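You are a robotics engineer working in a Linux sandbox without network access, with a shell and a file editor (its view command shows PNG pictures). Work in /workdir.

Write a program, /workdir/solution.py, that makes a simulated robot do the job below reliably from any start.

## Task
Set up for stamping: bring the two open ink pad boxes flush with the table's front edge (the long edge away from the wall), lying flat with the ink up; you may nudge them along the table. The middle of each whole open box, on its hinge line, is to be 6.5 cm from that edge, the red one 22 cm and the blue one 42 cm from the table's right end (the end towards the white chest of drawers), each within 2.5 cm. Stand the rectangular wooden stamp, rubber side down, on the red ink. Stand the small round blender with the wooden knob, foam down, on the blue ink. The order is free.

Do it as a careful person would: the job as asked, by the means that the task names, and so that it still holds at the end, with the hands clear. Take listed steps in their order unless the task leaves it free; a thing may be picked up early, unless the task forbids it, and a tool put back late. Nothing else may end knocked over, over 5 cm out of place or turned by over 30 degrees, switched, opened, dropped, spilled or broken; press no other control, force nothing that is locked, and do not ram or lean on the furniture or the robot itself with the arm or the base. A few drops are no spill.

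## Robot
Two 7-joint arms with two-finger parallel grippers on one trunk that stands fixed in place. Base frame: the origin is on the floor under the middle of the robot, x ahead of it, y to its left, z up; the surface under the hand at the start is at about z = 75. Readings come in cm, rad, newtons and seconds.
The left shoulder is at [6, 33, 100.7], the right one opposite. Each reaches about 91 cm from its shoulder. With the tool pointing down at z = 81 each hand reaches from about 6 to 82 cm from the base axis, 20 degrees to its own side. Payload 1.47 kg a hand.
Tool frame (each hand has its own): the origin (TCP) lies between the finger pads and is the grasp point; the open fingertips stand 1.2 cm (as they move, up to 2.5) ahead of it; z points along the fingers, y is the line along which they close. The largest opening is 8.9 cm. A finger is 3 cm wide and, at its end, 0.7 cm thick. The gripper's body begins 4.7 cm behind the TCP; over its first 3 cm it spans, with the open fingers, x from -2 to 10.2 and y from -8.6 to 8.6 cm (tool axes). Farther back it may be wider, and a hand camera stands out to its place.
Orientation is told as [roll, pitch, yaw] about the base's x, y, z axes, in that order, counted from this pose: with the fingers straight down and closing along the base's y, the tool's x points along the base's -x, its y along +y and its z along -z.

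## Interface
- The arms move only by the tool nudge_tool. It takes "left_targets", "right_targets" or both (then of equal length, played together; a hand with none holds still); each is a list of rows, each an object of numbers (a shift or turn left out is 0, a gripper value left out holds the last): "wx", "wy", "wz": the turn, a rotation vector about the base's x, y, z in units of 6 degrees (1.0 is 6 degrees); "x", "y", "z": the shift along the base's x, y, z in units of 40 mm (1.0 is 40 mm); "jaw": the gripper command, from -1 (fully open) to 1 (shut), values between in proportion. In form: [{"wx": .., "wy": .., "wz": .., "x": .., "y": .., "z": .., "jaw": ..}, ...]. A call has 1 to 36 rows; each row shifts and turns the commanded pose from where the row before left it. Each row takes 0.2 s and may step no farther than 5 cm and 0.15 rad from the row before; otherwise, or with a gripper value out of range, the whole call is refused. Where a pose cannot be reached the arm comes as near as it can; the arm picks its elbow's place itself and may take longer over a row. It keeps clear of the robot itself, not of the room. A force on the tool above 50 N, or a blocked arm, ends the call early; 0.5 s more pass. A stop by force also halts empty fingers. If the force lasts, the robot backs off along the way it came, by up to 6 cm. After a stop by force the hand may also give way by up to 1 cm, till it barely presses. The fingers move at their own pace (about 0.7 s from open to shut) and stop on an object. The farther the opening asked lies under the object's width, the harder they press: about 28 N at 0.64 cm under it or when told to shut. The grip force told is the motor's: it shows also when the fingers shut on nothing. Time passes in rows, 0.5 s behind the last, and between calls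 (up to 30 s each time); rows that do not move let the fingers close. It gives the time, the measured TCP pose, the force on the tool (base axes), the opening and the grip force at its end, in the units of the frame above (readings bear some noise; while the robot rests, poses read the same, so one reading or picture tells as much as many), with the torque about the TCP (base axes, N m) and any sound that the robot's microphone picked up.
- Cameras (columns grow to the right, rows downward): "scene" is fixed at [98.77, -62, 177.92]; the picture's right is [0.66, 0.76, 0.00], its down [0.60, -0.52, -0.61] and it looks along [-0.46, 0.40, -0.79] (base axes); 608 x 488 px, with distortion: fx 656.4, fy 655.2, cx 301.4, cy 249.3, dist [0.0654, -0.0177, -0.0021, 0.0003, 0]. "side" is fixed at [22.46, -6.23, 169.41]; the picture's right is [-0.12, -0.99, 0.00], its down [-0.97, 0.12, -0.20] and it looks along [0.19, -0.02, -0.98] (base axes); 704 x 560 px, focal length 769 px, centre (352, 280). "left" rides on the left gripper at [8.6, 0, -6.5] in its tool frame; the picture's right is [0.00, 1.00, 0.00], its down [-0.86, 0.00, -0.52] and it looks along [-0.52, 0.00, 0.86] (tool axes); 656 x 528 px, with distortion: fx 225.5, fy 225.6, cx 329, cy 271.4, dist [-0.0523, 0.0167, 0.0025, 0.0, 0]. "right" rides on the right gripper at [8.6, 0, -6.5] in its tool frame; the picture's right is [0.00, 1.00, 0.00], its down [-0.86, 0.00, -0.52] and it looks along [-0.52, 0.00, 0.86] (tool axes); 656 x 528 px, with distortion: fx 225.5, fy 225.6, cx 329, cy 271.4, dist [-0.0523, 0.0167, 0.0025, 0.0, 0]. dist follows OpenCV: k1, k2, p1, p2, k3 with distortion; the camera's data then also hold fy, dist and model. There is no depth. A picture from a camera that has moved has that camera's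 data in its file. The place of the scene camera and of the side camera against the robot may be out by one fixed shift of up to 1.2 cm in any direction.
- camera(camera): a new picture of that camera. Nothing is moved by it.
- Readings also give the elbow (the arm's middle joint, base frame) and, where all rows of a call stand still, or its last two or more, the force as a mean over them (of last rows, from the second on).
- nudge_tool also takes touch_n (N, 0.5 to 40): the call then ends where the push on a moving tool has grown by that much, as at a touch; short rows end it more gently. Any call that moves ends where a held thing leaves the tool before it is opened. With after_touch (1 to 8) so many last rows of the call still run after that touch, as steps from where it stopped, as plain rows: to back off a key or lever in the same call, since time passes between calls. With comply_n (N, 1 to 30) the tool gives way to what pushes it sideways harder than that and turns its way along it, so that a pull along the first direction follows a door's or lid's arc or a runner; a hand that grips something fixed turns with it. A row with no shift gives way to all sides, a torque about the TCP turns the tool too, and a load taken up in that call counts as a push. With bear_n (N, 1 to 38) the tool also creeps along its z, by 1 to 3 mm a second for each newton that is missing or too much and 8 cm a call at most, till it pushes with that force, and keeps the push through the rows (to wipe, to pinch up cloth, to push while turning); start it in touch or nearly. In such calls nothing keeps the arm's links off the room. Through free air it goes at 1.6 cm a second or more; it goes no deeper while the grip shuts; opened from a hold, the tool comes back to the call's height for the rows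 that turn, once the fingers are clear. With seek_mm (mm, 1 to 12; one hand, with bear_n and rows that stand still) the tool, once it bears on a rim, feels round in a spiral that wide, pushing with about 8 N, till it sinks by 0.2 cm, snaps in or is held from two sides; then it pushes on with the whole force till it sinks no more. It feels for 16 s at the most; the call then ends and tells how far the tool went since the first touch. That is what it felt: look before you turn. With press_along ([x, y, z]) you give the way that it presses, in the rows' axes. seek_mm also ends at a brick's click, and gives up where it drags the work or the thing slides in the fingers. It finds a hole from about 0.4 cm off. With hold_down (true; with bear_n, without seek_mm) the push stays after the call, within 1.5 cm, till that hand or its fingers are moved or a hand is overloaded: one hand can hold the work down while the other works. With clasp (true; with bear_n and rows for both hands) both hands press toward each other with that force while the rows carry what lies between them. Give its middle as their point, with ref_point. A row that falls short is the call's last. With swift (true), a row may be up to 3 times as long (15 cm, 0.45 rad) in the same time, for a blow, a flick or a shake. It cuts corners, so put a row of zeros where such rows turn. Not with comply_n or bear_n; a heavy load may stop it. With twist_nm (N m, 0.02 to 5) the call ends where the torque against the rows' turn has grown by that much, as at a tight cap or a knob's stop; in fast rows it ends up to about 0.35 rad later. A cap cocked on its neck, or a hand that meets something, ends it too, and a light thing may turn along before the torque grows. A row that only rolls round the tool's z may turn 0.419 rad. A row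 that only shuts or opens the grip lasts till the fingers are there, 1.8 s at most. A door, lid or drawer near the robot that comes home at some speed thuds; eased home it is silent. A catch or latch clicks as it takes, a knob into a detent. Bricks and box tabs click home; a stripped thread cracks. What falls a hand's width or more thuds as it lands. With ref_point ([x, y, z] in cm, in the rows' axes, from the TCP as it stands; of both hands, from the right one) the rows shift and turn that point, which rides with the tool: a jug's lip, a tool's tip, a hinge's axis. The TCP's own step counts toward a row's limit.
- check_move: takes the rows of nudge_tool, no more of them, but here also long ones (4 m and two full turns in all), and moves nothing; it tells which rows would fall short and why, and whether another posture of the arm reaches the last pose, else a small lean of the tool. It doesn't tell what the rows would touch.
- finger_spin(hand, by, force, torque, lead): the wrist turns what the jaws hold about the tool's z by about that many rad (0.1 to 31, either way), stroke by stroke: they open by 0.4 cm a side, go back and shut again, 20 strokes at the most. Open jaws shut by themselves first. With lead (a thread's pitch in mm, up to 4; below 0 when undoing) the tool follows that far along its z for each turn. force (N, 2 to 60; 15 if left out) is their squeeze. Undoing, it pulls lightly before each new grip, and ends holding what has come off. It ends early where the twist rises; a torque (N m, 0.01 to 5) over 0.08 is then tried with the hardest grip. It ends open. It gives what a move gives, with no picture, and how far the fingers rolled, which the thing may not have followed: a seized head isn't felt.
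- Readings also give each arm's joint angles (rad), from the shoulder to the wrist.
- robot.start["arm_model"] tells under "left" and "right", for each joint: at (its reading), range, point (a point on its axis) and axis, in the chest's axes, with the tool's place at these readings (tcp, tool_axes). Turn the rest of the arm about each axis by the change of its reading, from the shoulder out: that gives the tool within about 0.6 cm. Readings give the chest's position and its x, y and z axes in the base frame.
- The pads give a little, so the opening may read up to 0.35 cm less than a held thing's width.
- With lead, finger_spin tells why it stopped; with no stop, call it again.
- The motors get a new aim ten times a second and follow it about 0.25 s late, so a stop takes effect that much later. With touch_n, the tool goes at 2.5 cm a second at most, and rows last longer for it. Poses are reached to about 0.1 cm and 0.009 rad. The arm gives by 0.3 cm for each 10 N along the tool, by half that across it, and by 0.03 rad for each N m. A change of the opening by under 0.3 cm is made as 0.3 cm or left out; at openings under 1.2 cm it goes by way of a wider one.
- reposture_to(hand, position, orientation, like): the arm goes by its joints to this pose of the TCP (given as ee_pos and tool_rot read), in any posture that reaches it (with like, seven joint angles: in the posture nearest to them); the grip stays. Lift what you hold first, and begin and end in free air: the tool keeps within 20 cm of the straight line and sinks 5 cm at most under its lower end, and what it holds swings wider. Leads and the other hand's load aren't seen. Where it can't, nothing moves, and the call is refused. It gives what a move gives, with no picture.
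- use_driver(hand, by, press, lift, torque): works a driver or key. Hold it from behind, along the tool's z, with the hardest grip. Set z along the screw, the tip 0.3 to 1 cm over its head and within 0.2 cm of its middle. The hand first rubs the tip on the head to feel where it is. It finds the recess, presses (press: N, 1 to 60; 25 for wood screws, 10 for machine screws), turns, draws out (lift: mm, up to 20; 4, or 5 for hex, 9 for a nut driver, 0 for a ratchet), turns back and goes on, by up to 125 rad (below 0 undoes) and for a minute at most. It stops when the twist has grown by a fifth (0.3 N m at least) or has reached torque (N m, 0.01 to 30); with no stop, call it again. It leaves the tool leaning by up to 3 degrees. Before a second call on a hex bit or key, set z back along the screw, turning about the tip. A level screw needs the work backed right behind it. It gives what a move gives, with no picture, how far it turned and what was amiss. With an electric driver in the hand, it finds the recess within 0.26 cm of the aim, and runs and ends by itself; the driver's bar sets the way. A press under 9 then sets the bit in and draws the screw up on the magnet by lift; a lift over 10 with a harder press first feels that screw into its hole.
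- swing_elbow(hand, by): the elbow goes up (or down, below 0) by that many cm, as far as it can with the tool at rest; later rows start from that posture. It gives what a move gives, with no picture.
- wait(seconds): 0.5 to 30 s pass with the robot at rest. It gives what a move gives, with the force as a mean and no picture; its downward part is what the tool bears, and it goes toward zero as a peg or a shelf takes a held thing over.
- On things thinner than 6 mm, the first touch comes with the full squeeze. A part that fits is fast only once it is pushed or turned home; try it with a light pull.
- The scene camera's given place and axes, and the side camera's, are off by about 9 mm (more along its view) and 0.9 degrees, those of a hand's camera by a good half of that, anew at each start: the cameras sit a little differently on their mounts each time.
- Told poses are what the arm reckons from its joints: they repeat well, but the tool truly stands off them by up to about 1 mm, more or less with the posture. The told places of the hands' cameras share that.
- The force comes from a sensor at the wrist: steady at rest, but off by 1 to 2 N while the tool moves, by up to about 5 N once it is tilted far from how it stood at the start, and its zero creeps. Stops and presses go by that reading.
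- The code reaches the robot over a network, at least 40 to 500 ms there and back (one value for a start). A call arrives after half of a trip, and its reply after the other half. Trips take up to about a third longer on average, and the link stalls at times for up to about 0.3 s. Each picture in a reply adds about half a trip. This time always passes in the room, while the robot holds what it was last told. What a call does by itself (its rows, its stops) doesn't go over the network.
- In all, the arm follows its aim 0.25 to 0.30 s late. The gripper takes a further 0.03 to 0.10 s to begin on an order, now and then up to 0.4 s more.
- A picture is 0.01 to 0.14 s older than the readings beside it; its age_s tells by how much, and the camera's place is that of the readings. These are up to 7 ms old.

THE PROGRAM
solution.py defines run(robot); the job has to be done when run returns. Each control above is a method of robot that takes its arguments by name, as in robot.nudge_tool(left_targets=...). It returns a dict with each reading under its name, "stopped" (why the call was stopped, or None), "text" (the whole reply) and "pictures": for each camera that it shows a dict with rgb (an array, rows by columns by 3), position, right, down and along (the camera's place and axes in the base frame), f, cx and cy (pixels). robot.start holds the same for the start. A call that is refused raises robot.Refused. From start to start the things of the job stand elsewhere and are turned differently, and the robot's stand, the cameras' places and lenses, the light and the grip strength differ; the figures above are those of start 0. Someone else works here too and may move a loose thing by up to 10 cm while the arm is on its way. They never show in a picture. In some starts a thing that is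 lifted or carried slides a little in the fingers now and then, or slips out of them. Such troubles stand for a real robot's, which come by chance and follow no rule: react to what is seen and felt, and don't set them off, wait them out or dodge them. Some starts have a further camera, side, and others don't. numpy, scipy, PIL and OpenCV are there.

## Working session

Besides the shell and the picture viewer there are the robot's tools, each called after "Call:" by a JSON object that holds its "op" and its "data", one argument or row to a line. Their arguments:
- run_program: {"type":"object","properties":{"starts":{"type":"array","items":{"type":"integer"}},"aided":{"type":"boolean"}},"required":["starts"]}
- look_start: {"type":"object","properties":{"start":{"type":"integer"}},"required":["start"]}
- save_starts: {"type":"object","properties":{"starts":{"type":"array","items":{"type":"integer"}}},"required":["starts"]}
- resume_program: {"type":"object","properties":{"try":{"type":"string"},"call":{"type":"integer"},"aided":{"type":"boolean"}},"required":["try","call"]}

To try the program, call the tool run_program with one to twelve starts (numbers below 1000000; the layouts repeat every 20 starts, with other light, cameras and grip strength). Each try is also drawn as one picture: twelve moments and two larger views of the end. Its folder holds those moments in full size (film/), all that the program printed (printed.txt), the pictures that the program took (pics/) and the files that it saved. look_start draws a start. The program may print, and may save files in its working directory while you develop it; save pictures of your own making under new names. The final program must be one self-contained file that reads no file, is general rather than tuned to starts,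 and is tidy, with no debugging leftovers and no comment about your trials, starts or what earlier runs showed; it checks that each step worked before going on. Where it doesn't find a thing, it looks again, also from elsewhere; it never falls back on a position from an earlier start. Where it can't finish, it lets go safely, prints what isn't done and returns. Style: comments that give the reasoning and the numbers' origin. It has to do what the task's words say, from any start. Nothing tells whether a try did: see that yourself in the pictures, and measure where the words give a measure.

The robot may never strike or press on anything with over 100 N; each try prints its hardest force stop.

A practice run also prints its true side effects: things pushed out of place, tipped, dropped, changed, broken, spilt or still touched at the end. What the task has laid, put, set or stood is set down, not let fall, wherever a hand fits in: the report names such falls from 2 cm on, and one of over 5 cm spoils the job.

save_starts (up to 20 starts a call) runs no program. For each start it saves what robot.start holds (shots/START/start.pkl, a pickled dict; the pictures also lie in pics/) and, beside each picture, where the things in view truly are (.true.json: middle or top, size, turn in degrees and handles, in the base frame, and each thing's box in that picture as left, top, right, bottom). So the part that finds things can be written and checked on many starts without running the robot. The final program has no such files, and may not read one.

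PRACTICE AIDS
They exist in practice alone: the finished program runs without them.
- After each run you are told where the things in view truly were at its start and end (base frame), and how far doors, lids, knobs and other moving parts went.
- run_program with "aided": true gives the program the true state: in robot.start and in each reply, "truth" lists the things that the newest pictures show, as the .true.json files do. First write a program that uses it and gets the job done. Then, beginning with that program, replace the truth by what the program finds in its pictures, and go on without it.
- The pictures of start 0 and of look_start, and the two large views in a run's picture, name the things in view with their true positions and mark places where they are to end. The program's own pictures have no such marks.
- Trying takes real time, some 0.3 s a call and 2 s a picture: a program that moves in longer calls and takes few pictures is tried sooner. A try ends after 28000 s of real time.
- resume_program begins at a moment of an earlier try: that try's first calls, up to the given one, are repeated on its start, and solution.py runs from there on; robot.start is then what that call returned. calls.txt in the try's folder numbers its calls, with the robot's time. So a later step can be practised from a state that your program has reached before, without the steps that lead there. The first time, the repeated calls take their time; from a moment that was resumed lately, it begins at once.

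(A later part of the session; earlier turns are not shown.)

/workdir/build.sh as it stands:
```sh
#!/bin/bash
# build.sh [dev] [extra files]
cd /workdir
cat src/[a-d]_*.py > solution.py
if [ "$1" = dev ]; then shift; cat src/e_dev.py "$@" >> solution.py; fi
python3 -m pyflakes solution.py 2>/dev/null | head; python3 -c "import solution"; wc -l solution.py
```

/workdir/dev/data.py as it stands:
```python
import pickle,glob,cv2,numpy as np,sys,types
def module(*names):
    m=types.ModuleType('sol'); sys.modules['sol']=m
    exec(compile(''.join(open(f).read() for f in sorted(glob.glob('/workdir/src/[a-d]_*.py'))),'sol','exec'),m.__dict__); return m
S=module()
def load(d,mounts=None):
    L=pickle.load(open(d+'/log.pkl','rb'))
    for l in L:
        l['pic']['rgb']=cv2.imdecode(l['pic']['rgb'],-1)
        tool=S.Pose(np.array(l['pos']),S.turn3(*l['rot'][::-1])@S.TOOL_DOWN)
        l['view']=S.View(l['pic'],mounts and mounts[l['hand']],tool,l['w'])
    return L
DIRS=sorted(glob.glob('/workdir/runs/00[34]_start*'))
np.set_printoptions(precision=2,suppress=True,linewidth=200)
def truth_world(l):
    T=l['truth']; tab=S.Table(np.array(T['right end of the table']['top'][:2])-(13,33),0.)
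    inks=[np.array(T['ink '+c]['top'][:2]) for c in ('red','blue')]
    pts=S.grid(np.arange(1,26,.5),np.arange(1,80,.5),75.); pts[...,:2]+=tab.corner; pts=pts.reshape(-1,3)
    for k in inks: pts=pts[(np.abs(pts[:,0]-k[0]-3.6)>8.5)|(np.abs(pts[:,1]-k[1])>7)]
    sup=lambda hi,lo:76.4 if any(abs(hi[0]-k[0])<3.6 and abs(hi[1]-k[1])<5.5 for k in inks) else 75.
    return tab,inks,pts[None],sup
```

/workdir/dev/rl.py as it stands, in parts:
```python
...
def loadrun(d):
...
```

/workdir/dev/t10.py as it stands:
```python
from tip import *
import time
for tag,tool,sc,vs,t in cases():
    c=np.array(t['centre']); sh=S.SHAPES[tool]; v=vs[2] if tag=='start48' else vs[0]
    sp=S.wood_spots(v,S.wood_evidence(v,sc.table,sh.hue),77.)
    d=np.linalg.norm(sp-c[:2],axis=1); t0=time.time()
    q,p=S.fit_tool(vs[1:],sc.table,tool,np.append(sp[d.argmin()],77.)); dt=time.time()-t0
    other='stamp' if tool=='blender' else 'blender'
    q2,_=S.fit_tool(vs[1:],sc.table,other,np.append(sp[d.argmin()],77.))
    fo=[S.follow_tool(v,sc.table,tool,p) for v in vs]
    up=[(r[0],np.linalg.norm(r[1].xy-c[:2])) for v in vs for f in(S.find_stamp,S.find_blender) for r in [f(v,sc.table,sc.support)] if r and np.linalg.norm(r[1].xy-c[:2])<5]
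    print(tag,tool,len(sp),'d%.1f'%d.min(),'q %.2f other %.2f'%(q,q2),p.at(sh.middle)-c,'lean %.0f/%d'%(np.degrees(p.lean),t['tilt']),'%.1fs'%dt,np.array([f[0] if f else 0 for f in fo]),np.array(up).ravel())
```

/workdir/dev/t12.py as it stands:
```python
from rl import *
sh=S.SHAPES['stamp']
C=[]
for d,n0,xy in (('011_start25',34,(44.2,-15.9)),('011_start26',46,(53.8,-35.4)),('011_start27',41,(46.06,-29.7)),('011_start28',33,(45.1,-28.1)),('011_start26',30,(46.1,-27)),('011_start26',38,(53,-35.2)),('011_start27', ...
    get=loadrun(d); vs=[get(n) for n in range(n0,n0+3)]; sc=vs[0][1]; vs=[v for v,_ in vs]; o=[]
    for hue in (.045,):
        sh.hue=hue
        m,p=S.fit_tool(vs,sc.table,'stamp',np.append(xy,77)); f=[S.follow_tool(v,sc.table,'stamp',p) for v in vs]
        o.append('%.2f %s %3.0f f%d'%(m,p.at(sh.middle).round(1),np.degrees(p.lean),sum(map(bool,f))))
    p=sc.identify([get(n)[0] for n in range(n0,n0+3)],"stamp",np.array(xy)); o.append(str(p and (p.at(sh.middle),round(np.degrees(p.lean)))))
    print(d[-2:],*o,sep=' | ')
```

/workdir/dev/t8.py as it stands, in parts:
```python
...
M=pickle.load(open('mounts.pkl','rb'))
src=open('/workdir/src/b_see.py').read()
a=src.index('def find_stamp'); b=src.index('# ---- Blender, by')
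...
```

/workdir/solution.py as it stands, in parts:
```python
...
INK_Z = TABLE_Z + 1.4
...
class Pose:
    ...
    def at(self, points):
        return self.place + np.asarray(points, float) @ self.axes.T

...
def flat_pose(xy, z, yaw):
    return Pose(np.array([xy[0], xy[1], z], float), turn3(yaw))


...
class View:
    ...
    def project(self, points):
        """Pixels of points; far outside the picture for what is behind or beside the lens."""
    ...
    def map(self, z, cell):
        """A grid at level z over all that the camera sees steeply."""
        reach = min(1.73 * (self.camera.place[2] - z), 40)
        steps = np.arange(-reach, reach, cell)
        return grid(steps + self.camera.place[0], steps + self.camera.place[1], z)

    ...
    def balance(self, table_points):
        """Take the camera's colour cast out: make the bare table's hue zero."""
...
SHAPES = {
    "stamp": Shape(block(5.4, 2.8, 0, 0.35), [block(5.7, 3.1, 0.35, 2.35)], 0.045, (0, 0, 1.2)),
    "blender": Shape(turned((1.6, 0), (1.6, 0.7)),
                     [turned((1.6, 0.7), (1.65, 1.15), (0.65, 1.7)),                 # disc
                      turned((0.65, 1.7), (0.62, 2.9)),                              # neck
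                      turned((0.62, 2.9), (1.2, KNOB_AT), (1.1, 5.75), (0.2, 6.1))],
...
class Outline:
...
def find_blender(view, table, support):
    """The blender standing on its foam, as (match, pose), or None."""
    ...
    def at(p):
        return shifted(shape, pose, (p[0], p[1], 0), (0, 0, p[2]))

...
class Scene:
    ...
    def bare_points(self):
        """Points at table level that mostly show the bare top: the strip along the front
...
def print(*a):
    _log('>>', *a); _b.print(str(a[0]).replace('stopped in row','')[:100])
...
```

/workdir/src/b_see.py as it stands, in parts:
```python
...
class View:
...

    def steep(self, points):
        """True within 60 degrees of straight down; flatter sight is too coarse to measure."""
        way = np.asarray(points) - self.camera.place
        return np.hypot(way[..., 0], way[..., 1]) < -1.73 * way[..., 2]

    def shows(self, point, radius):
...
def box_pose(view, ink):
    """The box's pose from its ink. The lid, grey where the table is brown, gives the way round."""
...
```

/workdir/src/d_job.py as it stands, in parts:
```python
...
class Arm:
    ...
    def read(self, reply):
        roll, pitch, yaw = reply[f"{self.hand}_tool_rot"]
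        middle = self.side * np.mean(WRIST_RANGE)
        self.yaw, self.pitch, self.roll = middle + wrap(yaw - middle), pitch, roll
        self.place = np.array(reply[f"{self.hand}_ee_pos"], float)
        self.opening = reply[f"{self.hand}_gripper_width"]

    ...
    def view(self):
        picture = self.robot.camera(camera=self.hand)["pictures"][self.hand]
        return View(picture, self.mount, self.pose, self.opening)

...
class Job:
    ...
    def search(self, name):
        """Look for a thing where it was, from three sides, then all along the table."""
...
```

Call:
{"op": "run_program", "data": {
  "starts": [212,213,214,215,216,217,218,219,220,230,240,222]
}}

```text
start 212: the program ran to its end; ended at 251 s after 156 calls; force stops 0; side effects: none; picture: runs/022_start212/film.png
truly, at the start (base frame, cm): ink pad middle [62.6, -1.0, 75.8], turned -90.0 degrees; right end of the table top [55.0, -5.0, 75.0], turned -90.0 degrees; ink pad middle [57.6, -19.2, 75.8], turned -90.0 degrees; wooden block stamp middle [61.4, -33.2, 76.2], turned 108.0 degrees; ink red top [54.0, -19.2, 76.4], turned -90.0 degrees; foam ink blender middle [54.5, 20.6, 78.0], turned 118.0 degrees; ink blue top [59.0, -1.0, 76.4], turned -90.0 degrees; white gift tag middle [76.0, -18.5, 75.0], turned -90.0 degrees; cream gift tag middle [76.0, -9.5, 75.0], turned -90.0 degrees; bone folder middle [79.0, 7.5, 75.3], turned -6.0 degrees; kraft gift tag middle [76.0, -0.5, 75.0], turned -90.0 degrees
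truly, at the end (base frame, cm): ink pad middle [48.9, 4.1, 75.8], turned -90.0 degrees; right end of the table top [55.0, -5.0, 75.0], turned -90.0 degrees; ink pad middle [48.9, -16.0, 75.8], turned -90.0 degrees; wooden block stamp middle [45.5, -15.8, 77.6], turned 89.0 degrees; ink red top [45.3, -16.0, 76.4], turned -90.0 degrees; foam ink blender middle [45.4, 4.0, 79.4], turned 117.0 degrees; ink blue top [45.3, 4.1, 76.4], turned -90.0 degrees; tea-stained ribbon middle [69.9, 50.0, 75.1], its own corners [[69.5, 87.4, 75.2], [69.5, 12.8, 75.0], [70.8, 12.8, 75.2], [70.8, 87.3, 75.3]], 100% lying open; punched card dot middle [70.0, -29.0, 75.0], turned 110.0 degrees; punched card dot middle [72.5, -27.5, 75.0], turned -90.0 degrees
Done.

start 213: the program ran to its end; ended at 237 s after 138 calls; force stops 0; side effects: none; picture: runs/022_start213/film.png
truly, at the start (base frame, cm): ink pad middle [59.8, 10.3, 75.8], turned -90.0 degrees; right end of the table top [55.0, 0.0, 75.0], turned -90.0 degrees; ink pad middle [62.2, -11.0, 75.8], turned -90.0 degrees; wooden block stamp middle [55.2, -22.7, 76.2], turned -126.0 degrees; ink red top [58.6, -11.0, 76.4], turned -90.0 degrees; foam ink blender middle [51.7, 23.0, 78.0], turned -9.0 degrees; ink blue top [56.2, 10.3, 76.4], turned -90.0 degrees; bone folder middle [79.0, 12.5, 75.3], turned -6.0 degrees; kraft gift tag middle [76.0, 4.5, 75.0], turned -90.0 degrees; craft pick middle [86.9, 33.8, 76.4], turned -171.0 degrees; tea-stained ribbon middle [69.9, 55.0, 75.1], its own corners [[69.5, 92.4, 75.2], [69.5, 17.8, 75.0], [70.8, 17.8, 75.2], [70.8, 92.3, 75.3]], 100% lying open; punched card dot middle [75.4, -20.8, 75.0], turned 30.0 degrees; punched card dot middle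 [74.8, -25.0, 75.0], turned -50.0 degrees; cream gift tag middle [76.0, -4.5, 75.0], turned -90.0 degrees; white gift tag middle [76.0, -13.5, 75.0], turned -90.0 degrees
truly, at the end (base frame, cm): ink pad middle [48.9, 8.9, 75.8], turned -91.0 degrees; right end of the table top [55.0, 0.0, 75.0], turned -90.0 degrees; ink pad middle [48.8, -11.0, 75.8], turned -90.0 degrees; wooden block stamp middle [45.3, -10.9, 77.6], turned -90.0 degrees; ink red top [45.2, -11.0, 76.4], turned -90.0 degrees; foam ink blender middle [45.3, 8.9, 79.4], turned -9.0 degrees; ink blue top [45.3, 9.0, 76.4], turned -91.0 degrees; tea-stained ribbon middle [69.9, 55.0, 75.1], its own corners [[69.5, 92.4, 75.2], [69.5, 17.8, 75.0], [70.8, 17.8, 75.2], [70.8, 92.3, 75.3]], 100% lying open; punched card dot middle [71.2, -26.2, 75.0], turned -10.0 degrees; punched card dot middle [70.0, -24.0, 75.0], turned 110.0 degrees
Done.

start 214: the program ran to its end; ended at 245 s after 150 calls; force stops 0; side effects: none; picture: runs/022_start214/film.png
truly, at the start (base frame, cm): ink pad middle [60.7, 2.4, 75.8], turned -90.0 degrees; right end of the table top [55.0, -5.0, 75.0], turned -90.0 degrees; ink pad middle [61.4, -10.6, 75.8], turned -90.0 degrees; wooden block stamp middle [61.0, -20.6, 76.2], turned -24.0 degrees; ink red top [57.8, -10.6, 76.4], turned -90.0 degrees; foam ink blender middle [54.5, 24.3, 78.0], turned -61.0 degrees; ink blue top [57.1, 2.4, 76.4], turned -90.0 degrees; punched card dot middle [70.0, -29.0, 75.0], turned 110.0 degrees; white gift tag middle [76.0, -18.5, 75.0], turned -90.0 degrees
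truly, at the end (base frame, cm): ink pad middle [49.0, 3.8, 75.8], turned -90.0 degrees; right end of the table top [55.0, -5.0, 75.0], turned -90.0 degrees; ink pad middle [48.8, -16.0, 75.8], turned -90.0 degrees; wooden block stamp middle [45.1, -16.3, 77.6], turned -90.0 degrees; ink red top [45.2, -16.0, 76.4], turned -90.0 degrees; foam ink blender middle [45.3, 3.8, 79.4], turned -61.0 degrees; ink blue top [45.4, 3.8, 76.4], turned -90.0 degrees; tea-stained ribbon middle [69.9, 50.0, 75.1], its own corners [[69.5, 87.4, 75.2], [69.5, 12.8, 75.0], [70.8, 12.8, 75.2], [70.8, 87.3, 75.3]], 100% lying open; punched card dot middle [70.0, -29.0, 75.0], turned 110.0 degrees; punched card dot middle [71.2, -31.2, 75.0], turned -10.0 degrees; punched card dot middle [72.5, -27.5, 75.0], turned -90.0 degrees
Done.

start 215: the program ran to its end; ended at 236 s after 137 calls; force stops 0; side effects: none; picture: runs/022_start215/film.png
truly, at the start (base frame, cm): ink pad middle [55.6, 4.3, 75.8], turned -90.0 degrees; right end of the table top [50.0, -5.0, 75.0], turned -90.0 degrees; ink pad middle [53.4, -10.3, 75.8], turned -90.0 degrees; wooden block stamp middle [50.2, -28.9, 76.2], turned 147.0 degrees; ink red top [49.8, -10.3, 76.4], turned -90.0 degrees; foam ink blender middle [42.6, 17.6, 78.0], turned -105.0 degrees; ink blue top [52.0, 4.3, 76.4], turned -90.0 degrees; white gift tag middle [71.0, -18.5, 75.0], turned -90.0 degrees; cream gift tag middle [71.0, -9.5, 75.0], turned -90.0 degrees; bone folder middle [74.0, 7.5, 75.3], turned -6.0 degrees; kraft gift tag middle [71.0, -0.5, 75.0], turned -90.0 degrees
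truly, at the end (base frame, cm): ink pad middle [44.1, 3.6, 75.8], turned -90.0 degrees; right end of the table top [50.0, -5.0, 75.0], turned -90.0 degrees; ink pad middle [44.0, -16.1, 75.8], turned -90.0 degrees; wooden block stamp middle [40.3, -15.8, 77.6], turned 90.0 degrees; ink red top [40.4, -16.1, 76.4], turned -90.0 degrees; foam ink blender middle [40.5, 3.6, 79.4], turned -105.0 degrees; ink blue top [40.5, 3.6, 76.4], turned -90.0 degrees; tea-stained ribbon middle [64.9, 50.0, 75.1], its own corners [[64.5, 87.4, 75.2], [64.5, 12.8, 75.0], [65.8, 12.8, 75.2], [65.8, 87.3, 75.3]], 100% lying open; punched card dot middle [65.0, -29.0, 75.0], turned 110.0 degrees; punched card dot middle [66.2, -31.2, 75.0], turned -10.0 degrees; punched card dot middle [67.5, -27.5, 75.0], turned -90.0 degrees; punched card dot middle [69.8, -30.0, 75.0], turned -50.0 degrees; punched card dot middle [70.4, -25.8, 75.0], turned 30.0 degrees
Done.

start 216: the program ran to its end; ended at 231 s after 143 calls; force stops 0; side effects: none; picture: runs/022_start216/film.png
truly, at the start (base frame, cm): ink pad middle [53.5, -0.1, 75.8], turned -90.0 degrees; right end of the table top [50.0, -10.0, 75.0], turned -90.0 degrees; ink pad middle [54.0, -16.3, 75.8], turned -90.0 degrees; wooden block stamp middle [49.0, -35.0, 76.2], turned -37.0 degrees; ink red top [50.4, -16.3, 76.4], turned -90.0 degrees; foam ink blender middle [42.2, 19.2, 78.0], turned 38.0 degrees; ink blue top [49.9, -0.1, 76.4], turned -90.0 degrees; punched card dot middle [69.8, -35.0, 75.0], turned -50.0 degrees; punched card dot middle [70.4, -30.8, 75.0], turned 30.0 degrees; white gift tag middle [71.0, -23.5, 75.0], turned -90.0 degrees; cream gift tag middle [71.0, -14.5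, 75.0], turned -90.0 degrees
truly, at the end (base frame, cm): ink pad middle [44.0, -1.4, 75.8], turned -91.0 degrees; right end of the table top [50.0, -10.0, 75.0], turned -90.0 degrees; ink pad middle [44.0, -21.1, 75.8], turned -90.0 degrees; wooden block stamp middle [40.5, -21.0, 77.6], turned -90.0 degrees; ink red top [40.4, -21.1, 76.4], turned -90.0 degrees; foam ink blender middle [40.4, -1.2, 79.4], turned 38.0 degrees; ink blue top [40.4, -1.3, 76.4], turned -91.0 degrees; tea-stained ribbon middle [64.9, 45.0, 75.1], its own corners [[64.4, 82.4, 75.2], [64.5, 7.8, 75.0], [65.8, 7.8, 75.2], [65.8, 82.4, 75.3]], 100% lying open; punched card dot middle [65.0, -34.0, 75.0], turned 110.0 degrees; punched card dot middle [67.5, -32.5, 75.0], turned -90.0 degrees; punched card dot middle [69.8, -35.0, 75.0], turned -50.0 degrees; punched card dot middle [70.4, -30.8, 75.0], turned 30.0 degrees
Done.

start 217: the program ran to its end; ended at 301 s after 171 calls; force stops 0; side effects: none; picture: runs/022_start217/film.png
truly, at the start (base frame, cm): ink pad middle [55.6, 4.6, 75.8], turned -90.0 degrees; right end of the table top [50.0, -5.0, 75.0], turned -90.0 degrees; ink pad middle [52.5, -14.2, 75.8], turned -90.0 degrees; wooden block stamp middle [52.9, -31.3, 76.2], turned 140.0 degrees; ink red top [48.9, -14.2, 76.4], turned -90.0 degrees; foam ink blender middle [61.3, 23.8, 78.0], turned -91.0 degrees; ink blue top [52.0, 4.6, 76.4], turned -90.0 degrees; white gift tag middle [71.0, -18.5, 75.0], turned -90.0 degrees; bone folder middle [74.0, 7.5, 75.3], turned -6.0 degrees; cream gift tag middle [71.0, -9.5, 75.0], turned -90.0 degrees; kraft gift tag middle [71.0, -0.5, 75.0], turned -90.0 degrees
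truly, at the end (base frame, cm): ink pad middle [44.2, 3.9, 75.8], turned -90.0 degrees; right end of the table top [50.0, -5.0, 75.0], turned -90.0 degrees; ink pad middle [44.0, -16.1, 75.8], turned -91.0 degrees; wooden block stamp middle [40.5, -16.2, 77.6], turned 89.0 degrees; ink red top [40.4, -16.1, 76.4], turned -91.0 degrees; foam ink blender middle [40.6, 3.9, 79.4], turned -92.0 degrees; ink blue top [40.6, 3.9, 76.4], turned -90.0 degrees; tea-stained ribbon middle [64.9, 50.0, 75.1], its own corners [[64.5, 87.4, 75.2], [64.5, 12.8, 75.0], [65.8, 12.8, 75.2], [65.8, 87.3, 75.3]], 100% lying open; punched card dot middle [65.0, -29.0, 75.0], turned 110.0 degrees; punched card dot middle [66.2, -31.2, 75.0], turned -10.0 degrees; punched card dot middle [67.5, -27.5, 75.0], turned -90.0 degrees; punched card dot middle [69.8, -30.0, 75.0], turned -50.0 degrees; punched card dot middle [70.4, -25.8, 75.0], turned 30.0 degrees
Trying again: the red box is not where it was.
Done.

start 218: the program ran to its end; ended at 254 s after 157 calls; force stops 0; side effects: none; picture: runs/022_start218/film.png
truly, at the start (base frame, cm): ink pad middle [60.9, 2.6, 75.8], turned -90.0 degrees; right end of the table top [55.0, -5.0, 75.0], turned -90.0 degrees; ink pad middle [59.0, -12.3, 75.8], turned -90.0 degrees; wooden block stamp middle [58.1, -29.9, 76.2], turned -125.0 degrees; ink red top [55.4, -12.3, 76.4], turned -90.0 degrees; foam ink blender middle [64.4, 22.9, 78.0], turned -157.0 degrees; ink blue top [57.3, 2.6, 76.4], turned -90.0 degrees; white gift tag middle [76.0, -18.5, 75.0], turned -90.0 degrees; cream gift tag middle [76.0, -9.5, 75.0], turned -90.0 degrees
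truly, at the end (base frame, cm): ink pad middle [49.0, 3.8, 75.8], turned -90.0 degrees; right end of the table top [55.0, -5.0, 75.0], turned -90.0 degrees; ink pad middle [48.9, -16.0, 75.8], turned -90.0 degrees; wooden block stamp middle [45.2, -15.7, 77.6], turned -90.0 degrees; ink red top [45.3, -16.0, 76.4], turned -90.0 degrees; foam ink blender middle [45.1, 4.0, 79.4], turned -156.0 degrees; ink blue top [45.4, 3.8, 76.4], turned -90.0 degrees; tea-stained ribbon middle [69.9, 50.0, 75.1], its own corners [[69.4, 87.4, 75.2], [69.5, 12.8, 75.0], [70.8, 12.8, 75.2], [70.8, 87.4, 75.3]], 100% lying open; punched card dot middle [70.0, -29.0, 75.0], turned 110.0 degrees; punched card dot middle [71.2, -31.2, 75.0], turned -10.0 degrees; punched card dot middle [73.8, -33.4, 75.0], turned 70.0 degrees; punched card dot middle [72.5, -27.5, 75.0], turned -90.0 degrees
Done.

start 219: the program ran to its end; ended at 248 s after 154 calls; force stops 0; side effects: none; picture: runs/022_start219/film.png
truly, at the start (base frame, cm): ink pad middle [59.3, 11.9, 75.8], turned -90.0 degrees; right end of the table top [55.0, 0.0, 75.0], turned -90.0 degrees; ink pad middle [60.7, -9.6, 75.8], turned -90.0 degrees; wooden block stamp middle [61.8, -28.2, 76.2], turned -126.0 degrees; ink red top [57.1, -9.6, 76.4], turned -90.0 degrees; foam ink blender middle [58.1, 23.5, 78.0], turned -158.0 degrees; ink blue top [55.7, 11.9, 76.4], turned -90.0 degrees; bone folder middle [79.0, 12.5, 75.3], turned -6.0 degrees; kraft gift tag middle [76.0, 4.5, 75.0], turned -90.0 degrees; craft pick middle [86.9, 33.8, 76.4], turned -171.0 degrees; tea-stained ribbon middle [69.9, 55.0, 75.1], its own corners [[69.5, 92.4, 75.2], [69.5, 17.8, 75.0], [70.8, 17.8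, 75.2], [70.8, 92.3, 75.3]], 100% lying open; white gift tag middle [76.0, -13.5, 75.0], turned -90.0 degrees; punched card dot middle [74.8, -25.0, 75.0], turned -50.0 degrees; punched card dot middle [73.8, -28.4, 75.0], turned 70.0 degrees; cream gift tag middle [76.0, -4.5, 75.0], turned -90.0 degrees
truly, at the end (base frame, cm): ink pad middle [49.1, 8.7, 75.8], turned -90.0 degrees; right end of the table top [55.0, 0.0, 75.0], turned -90.0 degrees; ink pad middle [48.8, -11.2, 75.8], turned -90.0 degrees; wooden block stamp middle [45.3, -11.1, 77.6], turned -90.0 degrees; ink red top [45.2, -11.1, 76.4], turned -90.0 degrees; foam ink blender middle [45.5, 8.7, 79.4], turned -159.0 degrees; ink blue top [45.5, 8.7, 76.4], turned -90.0 degrees; tea-stained ribbon middle [69.9, 55.0, 75.1], its own corners [[69.5, 92.4, 75.2], [69.5, 17.8, 75.0], [70.8, 17.8, 75.2], [70.8, 92.3, 75.3]], 100% lying open; punched card dot middle [71.2, -26.2, 75.0], turned -10.0 degrees; punched card dot middle [70.0, -24.0, 75.0], turned 110.0 degrees
Done.

start 220: the program ran to its end; ended at 230 s after 153 calls; force stops 0; side effects: none; picture: runs/022_start220/film.png
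truly, at the start (base frame, cm): ink pad middle [57.4, -1.6, 75.8], turned -90.0 degrees; right end of the table top [50.0, -10.0, 75.0], turned -90.0 degrees; ink pad middle [55.0, -19.3, 75.8], turned -90.0 degrees; wooden block stamp middle [58.2, -37.9, 76.2], turned 84.0 degrees; ink red top [51.4, -19.3, 76.4], turned -90.0 degrees; foam ink blender middle [38.7, 12.0, 78.0], turned 127.0 degrees; ink blue top [53.8, -1.6, 76.4], turned -90.0 degrees; white gift tag middle [71.0, -23.5, 75.0], turned -90.0 degrees; cream gift tag middle [71.0, -14.5, 75.0], turned -90.0 degrees
truly, at the end (base frame, cm): ink pad middle [44.0, -1.1, 75.8], turned -90.0 degrees; right end of the table top [50.0, -10.0, 75.0], turned -90.0 degrees; ink pad middle [44.2, -21.0, 75.8], turned -91.0 degrees; wooden block stamp middle [40.7, -20.9, 77.6], turned 90.0 degrees; ink red top [40.6, -21.0, 76.4], turned -91.0 degrees; foam ink blender middle [40.4, -0.8, 79.4], turned 127.0 degrees; ink blue top [40.4, -1.1, 76.4], turned -90.0 degrees; tea-stained ribbon middle [64.9, 45.0, 75.1], its own corners [[64.5, 82.4, 75.2], [64.5, 7.8, 75.0], [65.8, 7.8, 75.2], [65.8, 82.3, 75.3]], 100% lying open; punched card dot middle [67.5, -32.5, 75.0], turned -90.0 degrees; punched card dot middle [70.4, -30.8, 75.0], turned 30.0 degrees
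Done.

start 230: the program ran to its end; ended at 252 s after 153 calls; force stops 0; side effects: none; picture: runs/022_start230/film.png
truly, at the start (base frame, cm): ink pad middle [63.4, 14.6, 75.8], turned -90.0 degrees; right end of the table top [60.0, -5.0, 75.0], turned -90.0 degrees; ink pad middle [64.7, -14.0, 75.8], turned -90.0 degrees; wooden block stamp middle [66.8, -29.3, 76.2], turned -166.0 degrees; ink red top [61.1, -14.0, 76.4], turned -90.0 degrees; foam ink blender middle [49.3, 24.8, 78.0], turned -32.0 degrees; ink blue top [59.8, 14.6, 76.4], turned -90.0 degrees; white gift tag middle [81.0, -18.5, 75.0], turned -90.0 degrees; cream gift tag middle [81.0, -9.5, 75.0], turned -90.0 degrees
truly, at the end (base frame, cm): ink pad middle [54.3, 4.2, 75.8], turned -90.0 degrees; right end of the table top [60.0, -5.0, 75.0], turned -90.0 degrees; ink pad middle [54.1, -16.0, 75.8], turned -90.0 degrees; wooden block stamp middle [50.6, -15.8, 77.6], turned -90.0 degrees; ink red top [50.5, -16.0, 76.4], turned -90.0 degrees; foam ink blender middle [50.7, 4.4, 79.4], turned -32.0 degrees; ink blue top [50.7, 4.2, 76.4], turned -90.0 degrees; tea-stained ribbon middle [74.9, 50.0, 75.1], its own corners [[74.5, 87.4, 75.2], [74.5, 12.8, 75.0], [75.8, 12.8, 75.2], [75.8, 87.3, 75.3]], 100% lying open
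Done.

start 240: the program ran to its end; ended at 342 s after 222 calls; force stops 0; side effects: none; picture: runs/022_start240/film.png
truly, at the start (base frame, cm): ink pad middle [57.4, -1.6, 75.8], turned -90.0 degrees; right end of the table top [50.0, -10.0, 75.0], turned -90.0 degrees; ink pad middle [55.0, -19.3, 75.8], turned -90.0 degrees; wooden block stamp middle [58.2, -37.9, 76.2], turned 84.0 degrees; ink red top [51.4, -19.3, 76.4], turned -90.0 degrees; foam ink blender middle [38.7, 12.0, 78.0], turned 127.0 degrees; ink blue top [53.8, -1.6, 76.4], turned -90.0 degrees; white gift tag middle [71.0, -23.5, 75.0], turned -90.0 degrees; bone folder middle [74.0, 2.5, 75.3], turned -6.0 degrees; kraft gift tag middle [71.0, -5.5, 75.0], turned -90.0 degrees; cream gift tag middle [71.0, -14.5, 75.0], turned -90.0 degrees
truly, at the end (base frame, cm): ink pad middle [44.0, -1.5, 75.8], turned -91.0 degrees; right end of the table top [50.0, -10.0, 75.0], turned -90.0 degrees; ink pad middle [43.9, -21.1, 75.8], turned -90.0 degrees; wooden block stamp middle [40.3, -21.0, 77.6], turned 89.0 degrees; ink red top [40.3, -21.1, 76.4], turned -90.0 degrees; foam ink blender middle [40.4, -1.5, 79.4], turned 117.0 degrees; ink blue top [40.4, -1.4, 76.4], turned -91.0 degrees; tea-stained ribbon middle [64.9, 45.0, 75.1], its own corners [[64.5, 82.4, 75.2], [64.5, 7.8, 75.0], [65.8, 7.8, 75.2], [65.8, 82.3, 75.3]], 100% lying open; punched card dot middle [67.5, -32.5, 75.0], turned -90.0 degrees; punched card dot middle [70.4, -30.8, 75.0], turned 30.0 degrees
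Trying again: the stamp has slid in the fingers.
Done.

start 222: the program ran to its end; ended at 262 s after 149 calls; force stops 0; side effects: none; picture: runs/022_start222/film.png
truly, at the start (base frame, cm): ink pad middle [59.3, 0.0, 75.8], turned -90.0 degrees; right end of the table top [55.0, -10.0, 75.0], turned -90.0 degrees; ink pad middle [60.0, -15.0, 75.8], turned -90.0 degrees; wooden block stamp middle [63.1, -25.1, 76.2], turned 80.0 degrees; ink red top [56.4, -15.0, 76.4], turned -90.0 degrees; foam ink blender middle [45.4, 20.1, 78.0], turned -43.0 degrees; ink blue top [55.7, 0.0, 76.4], turned -90.0 degrees; white gift tag middle [76.0, -23.5, 75.0], turned -90.0 degrees; cream gift tag middle [76.0, -14.5, 75.0], turned -90.0 degrees
truly, at the end (base frame, cm): ink pad middle [49.2, -1.4, 75.8], turned -90.0 degrees; right end of the table top [55.0, -10.0, 75.0], turned -90.0 degrees; ink pad middle [49.0, -21.0, 75.8], turned -90.0 degrees; wooden block stamp middle [45.2, -20.8, 77.6], turned 90.0 degrees; ink red top [45.4, -21.0, 76.4], turned -90.0 degrees; foam ink blender middle [45.4, -1.5, 79.4], turned -44.0 degrees; ink blue top [45.6, -1.4, 76.4], turned -90.0 degrees; tea-stained ribbon middle [69.9, 45.0, 75.1], its own corners [[69.5, 82.4, 75.2], [69.5, 7.8, 75.0], [70.8, 7.8, 75.2], [70.8, 82.3, 75.3]], 100% lying open; punched card dot middle [72.5, -32.5, 75.0], turned -90.0 degrees
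Done.
```

```bash
cd /workdir; grep -c SLID runs/022_*/dbg.txt | grep -v ':0'; grep -v '^  view\|posture\|   ->' runs/022_start240/dbg.txt | cut -c1-150 | awk '/stand_on_ink/{p=1} p'; for d in runs/019_* runs/022_*; do echo -n "$(grep -c "STEP ('slide" $d/dbg.txt)/$(grep -c "STEP ('search" $d/dbg.txt) "; done
```

```text
runs/022_start212/dbg.txt:1
runs/022_start240/dbg.txt:1
STEP ('stand_on_ink', 'stamp')
  grip 2.40 -> 3.19 [ 58.08 -38.04  77.99] -1.67
  SLID 42 stamp [ 57.67 -37.78  78.93] [-0.  -0.  -1.2] 0.01
>> Trying again: the stamp has slid in the fingers.
STEP ('search', 'stamp')
  examine stamp [ 58.17 -37.18] True (array([ 57.57, -37.75,  76.17]), 0)
STEP ('stand_on_ink', 'stamp')
  grip 2.40 -> 3.19 [ 57.66 -37.69  77.91] -1.66
  carried 69 [ 40.17 -21.17  78.17] -1.58
  stop right [ 40.26 -20.99  79.8 ] 3.19 stopped in row 19 (right hand): the force on the tool changed by as much as
  stop right [ 40.27 -20.99  79.8 ] 3.19 stopped in row 3 (right hand): the force on the tool changed by as much as 
STEP ('stand_on_ink', 'blender')
  grip 1.55 -> 2.31 [50.24 12.78 79.77] 1.57
  carried 86 [40.35 -1.29 78.07] 1.55
  stop left [40.44 -1.27 81.14] 2.31 stopped in row 25 (left hand): the force on the tool changed by as much as 
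STEP None
STEP None
>> Done.
2/1 3/2 2/1 2/0 3/2 3/1 2/0 2/0 2/0 2/2 3/3 2/0 2/0 2/0 2/0 2/0 2/0 3/1 2/0 2/0 2/1 2/0 2/1 2/2 
```

```bash
cd /workdir; grep -v 'posture\|   ->' runs/022_start240/dbg.txt | cut -c1-170 | awk '/stand_on_ink/{exit} /^table/{p=1} p' | grep -v 'view [1-7] '; echo; grep -B2 -A4 SLID runs/022_start212/dbg.txt | cut -c1-150; echo; grep -B2 -A3 "STEP ('search" runs/022_start222/dbg.txt | cut -c1-170
```

```text
table [ 36.57 -43.03] -0.5
STEP ('search', 'blender')
  view 9 z94 blue[53.76 -1.57 76.4 ]/-0 red[ 51.32 -19.42  76.4 ]/-0 doubt blender
  examine blender [39.33 11.76] False False
  examine blender [46.96  0.88] True (array([43.3 ,  5.83, 78.05]), 0)
STEP ('slide_box', 'red')
  view 16 z91 red[ 51.25 -19.29  76.4 ]/-0 stamp[ 58.12 -38.2   75.  ]/84 
  view 17 z80 red[ 51.26 -19.33  76.4 ]/-0 
  view 18 z78 red[ 51.25 -19.34  76.4 ]/-0 
  grip 6.60 -> 7.29 [ 51.47 -19.33  77.71] -1.58
  view 19 z78 red[ 40.17 -21.17  76.4 ]/-0 
  view 20 z90 red[ 40.16 -21.13  76.4 ]/-0 
STEP ('put_aside', 'blender')
  view 21 z91 blender[43.32  5.84 75.  ]/0 blue[53.78 -1.55 76.4 ]/0 
  view 22 z85 blender[43.34  5.96 75.  ]/0 blue[53.85 -1.49 76.4 ]/0 
  view 23 z80 blender[43.37  6.01 75.  ]/0 
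  grip 1.55 -> 2.31 [43.32  5.98 79.74] 1.57
  carried 32 [50.07 12.77 76.04] 1.58
  stop left [50.11 12.81 79.78] 2.31 stopped in row 15 (left hand): the force on the tool changed by as much as 
  view 33 z90 blender[50.17 12.73 75.  ]/0 
STEP ('slide_box', 'blue')
  view 34 z91 blender[50.23 12.64 75.  ]/0 blue[53.73 -1.48 76.4 ]/-0 
  view 35 z80 blue[53.73 -1.36 76.4 ]/-0 
  view 36 z78 blue[53.71 -1.3  76.4 ]/-0 
  grip 6.60 -> 7.25 [53.94 -1.43 77.72] 1.56
  view 37 z78 blender[43.89 -9.58 75.  ]/0 blue[40.47 -1.13 76.4 ]/-1 
  view 38 z90 blender[50.29 12.72 75.  ]/0 blue[40.4  -1.28 76.4 ]/-1 

  view 21 z78 stamp[ 61.46 -33.19  75.  ]/108 
  grip 2.40 -> 3.2 [ 61.48 -33.14  77.91] -1.26
  SLID 23 stamp [ 59.86 -32.15  78.97] [-0.   0.  -0.9] 0.01
  carried 40 [ 45.35 -15.82  78.18] -1.58
  stop right [ 45.39 -15.85  79.33] 3.2 stopped in row 35 (right hand): the force on the tool changed by as much as
  view 41 z90 red[ 45.25 -15.9   76.4 ]/-1 stamp[ 45.46 -15.83  76.4 ]/89 
STEP ('stand_on_ink', 'blender')
```

```bash
cd /workdir; cat dev/rl.py; cat > dev/t17.py <<'E'
import sys; sys.path.insert(0,'/workdir'); sys.path.insert(0,'/workdir/dev')
from rl import *
import solution as S, cv2, numpy as np
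from builtins import print
ld=loadrun('022_start240'); ims=[]
for n,xy in ((37,(43.89,-9.58)),(9,(43.3,5.85))):
    v,sc=ld(n); v.balance(sc.bare_points())
    r=S.find_blender(v,sc.table,sc.support); print(n,r and (r[0],r[1].place))
    im=v.rgb[...,::-1].copy(); p=S.flat_pose(xy,75,0)
    for q in v.project(p.at(S.SHAPES['blender'].points))[::5]: cv2.circle(im,tuple(map(int,q)),1,(0,255,0),-1)
    ims.append(im)
cv2.imwrite('/workdir/v/m.png',np.hstack(ims))
E
cd /tmp && python3 /workdir/dev/t17.py
```

```text
from data import *
import json,re
def loadrun(d):
    d='/workdir/runs/'+d
    V=pickle.load(open(d+'/views.pkl','rb')); P=[]
    for f in sorted(glob.glob(d+'/pics/*.json')):
        if f.endswith('true.json') or '/000_' in f: continue
        P.append((f,json.load(open(f))))
    out={}; i=0
    for v in V:
        tool=S.Pose(np.array(v['place']),S.turn3(*v['angles'])@S.TOOL_DOWN); cam=tool.at((8.6,0,-6.5))
        while np.linalg.norm(np.array(P[i][1]['position'])-cam)>1.5: i+=1
        f,j=P[i]; i+=1
        out[v['n']]=(f,j,v,tool)
    txt=open(d+'/dbg.txt').read()
    m=re.search(r'^table \[(.*)\] (\S+)',txt,re.M); table=S.Table(np.array(m[1].split(),float),np.radians(float(m[2])))
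    mounts={v['hand']:v['mount'] for v in V}
    def get(n):
        f,j,v,tool=out[n]; j=dict(j,rgb=cv2.imread(f[:-5]+'.png')[...,::-1].copy())
        view=S.View(j,mounts[v['hand']],tool,v['w']); sc=S.Scene(); sc.table=table
        for c in S.BOXES:
            ms=[(int(a),b,y) for a,b,y in re.findall(r'view (\d+) .*?'+c+r'\[([^]]*)\]/(-?\d+)',txt)]
            k=max([q for q in ms if q[0]<=n] or ms[:1]); sc.poses[c]=S.flat_pose(np.array(k[1].split(),float),S.INK_Z,np.radians(float(k[2])))
        view.balance(sc.bare_points()); view.n=n
        return view,sc
    return get
def crop(view,pt,imgs,r=45,z=3):
    x,y=view.project(np.array([pt],float))[0]
    M=np.array([[z,0,z*(r-x)],[0,z,z*(r-y)]])
    return [cv2.warpAffine(i,M,(2*r*z,2*r*z)) for i in imgs]
37 None
9 None
```

View /workdir/v/m.png

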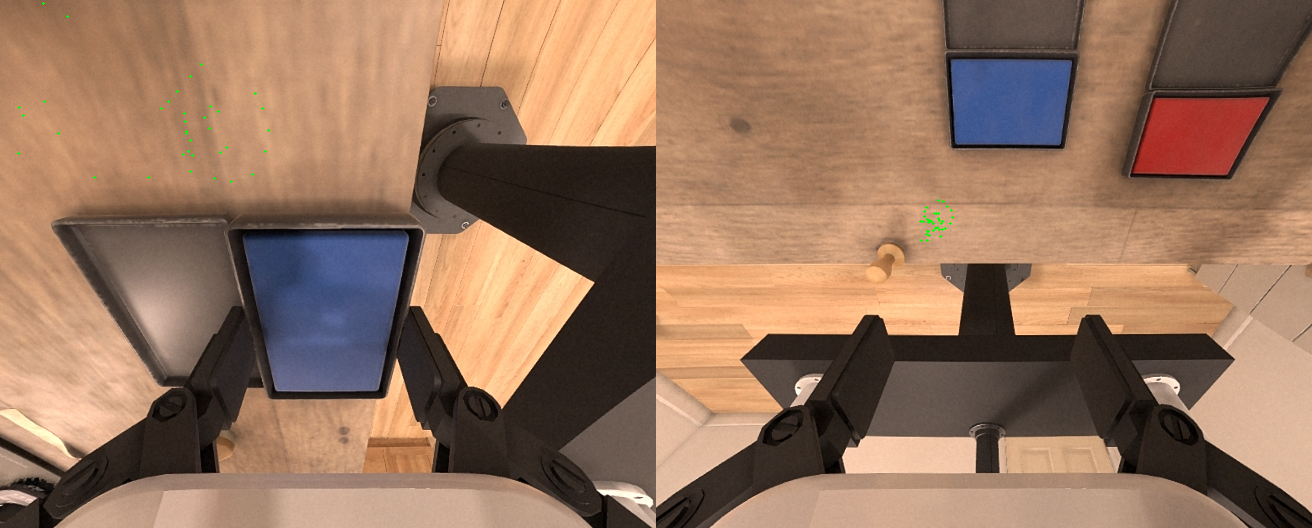

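```bash
cd /workdir; python3 - <<'E'
import re
for p in ('src/b_see.py','src/c_scene.py','src/d_job.py'):
    s=open(p).read()
    s=s.replace('.steep(','.in_range(')
    s=s.replace('''    def steep(self, points):
        """True within 60 degrees of straight down; flatter sight is too coarse to measure."""
        way = np.asarray(points) - self.camera.place
        return np.hypot(way[..., 0], way[..., 1]) < -1.73 * way[..., 2]
''','''    def in_range(self, points):
        """True within 60 degrees of straight down, since flatter sight is too coarse to
        measure, and from 9 cm on, since a nearer tool would not fit in the picture."""
        way = np.asarray(points) - self.camera.place
        return (np.hypot(way[..., 0], way[..., 1]) < -1.73 * way[..., 2]) & (np.linalg.norm(way, axis=-1) > 9)
''')
    open(p,'w').write(s)
p='src/b_see.py'; s=open(p).read()
a='''        return (np.hypot(way[..., 0], way[..., 1]) < -1.73 * way[..., 2]) & (np.linalg.norm(way, axis=-1) > 9)
'''
b='''        distance = np.linalg.norm(way, axis=-1)
        return (-way[..., 2] > distance / 2) & (distance > 9)
'''
assert a in s; open(p,'w').write(s.replace(a,b))
p='src/c_scene.py'; s=open(p).read()
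a='''        return box_pose(view, ink.rect) if ink and view.in_range(np.append(ink.rect.middle, INK_Z)) else None
'''
b='''        if ink and view.in_range(np.append(ink.rect.middle, INK_Z)):
            return box_pose(view, ink.rect)
        return None
'''
assert a in s; open(p,'w').write(s.replace(a,b))
E
./build.sh dev; grep -n 'steep' solution.py dev/t7.py dev/t10.py dev/t12.py
cat > dev/t18.py <<'E'
# audit all logs: sightings of a tool that disagree with both neighbours
import re,glob,numpy as np
for d in sorted(glob.glob('/workdir/runs/0[12][0-9]_*/dbg.txt')):
    if int(d.split('/')[-2][:3])<12: continue
    L=open(d).read().split('\n')
    for t in ('stamp','blender'):
        S=[(int(m[1]),int(m[2]),np.array(m[3].split(),float)) for l in L for m in [re.search(r'view (\d+) z(\d+).*?'+t+r'\[([^]]*)\]',l)] if m]
        for a,b,c in zip(S,S[1:],S[2:]):
            if np.linalg.norm(a[2]-c[2])<1.5 and np.linalg.norm(a[2]-b[2])>2: print(d.split('/')[-2],t,b,a[2])
E
python3 dev/t18.py
```

```text
1661 solution.py
solution.py:251:        """A grid at level z over all that the camera sees steeply."""
022_start240 blender (37, 78, array([43.89, -9.58, 75.  ])) [50.23 12.64 75.  ]
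```

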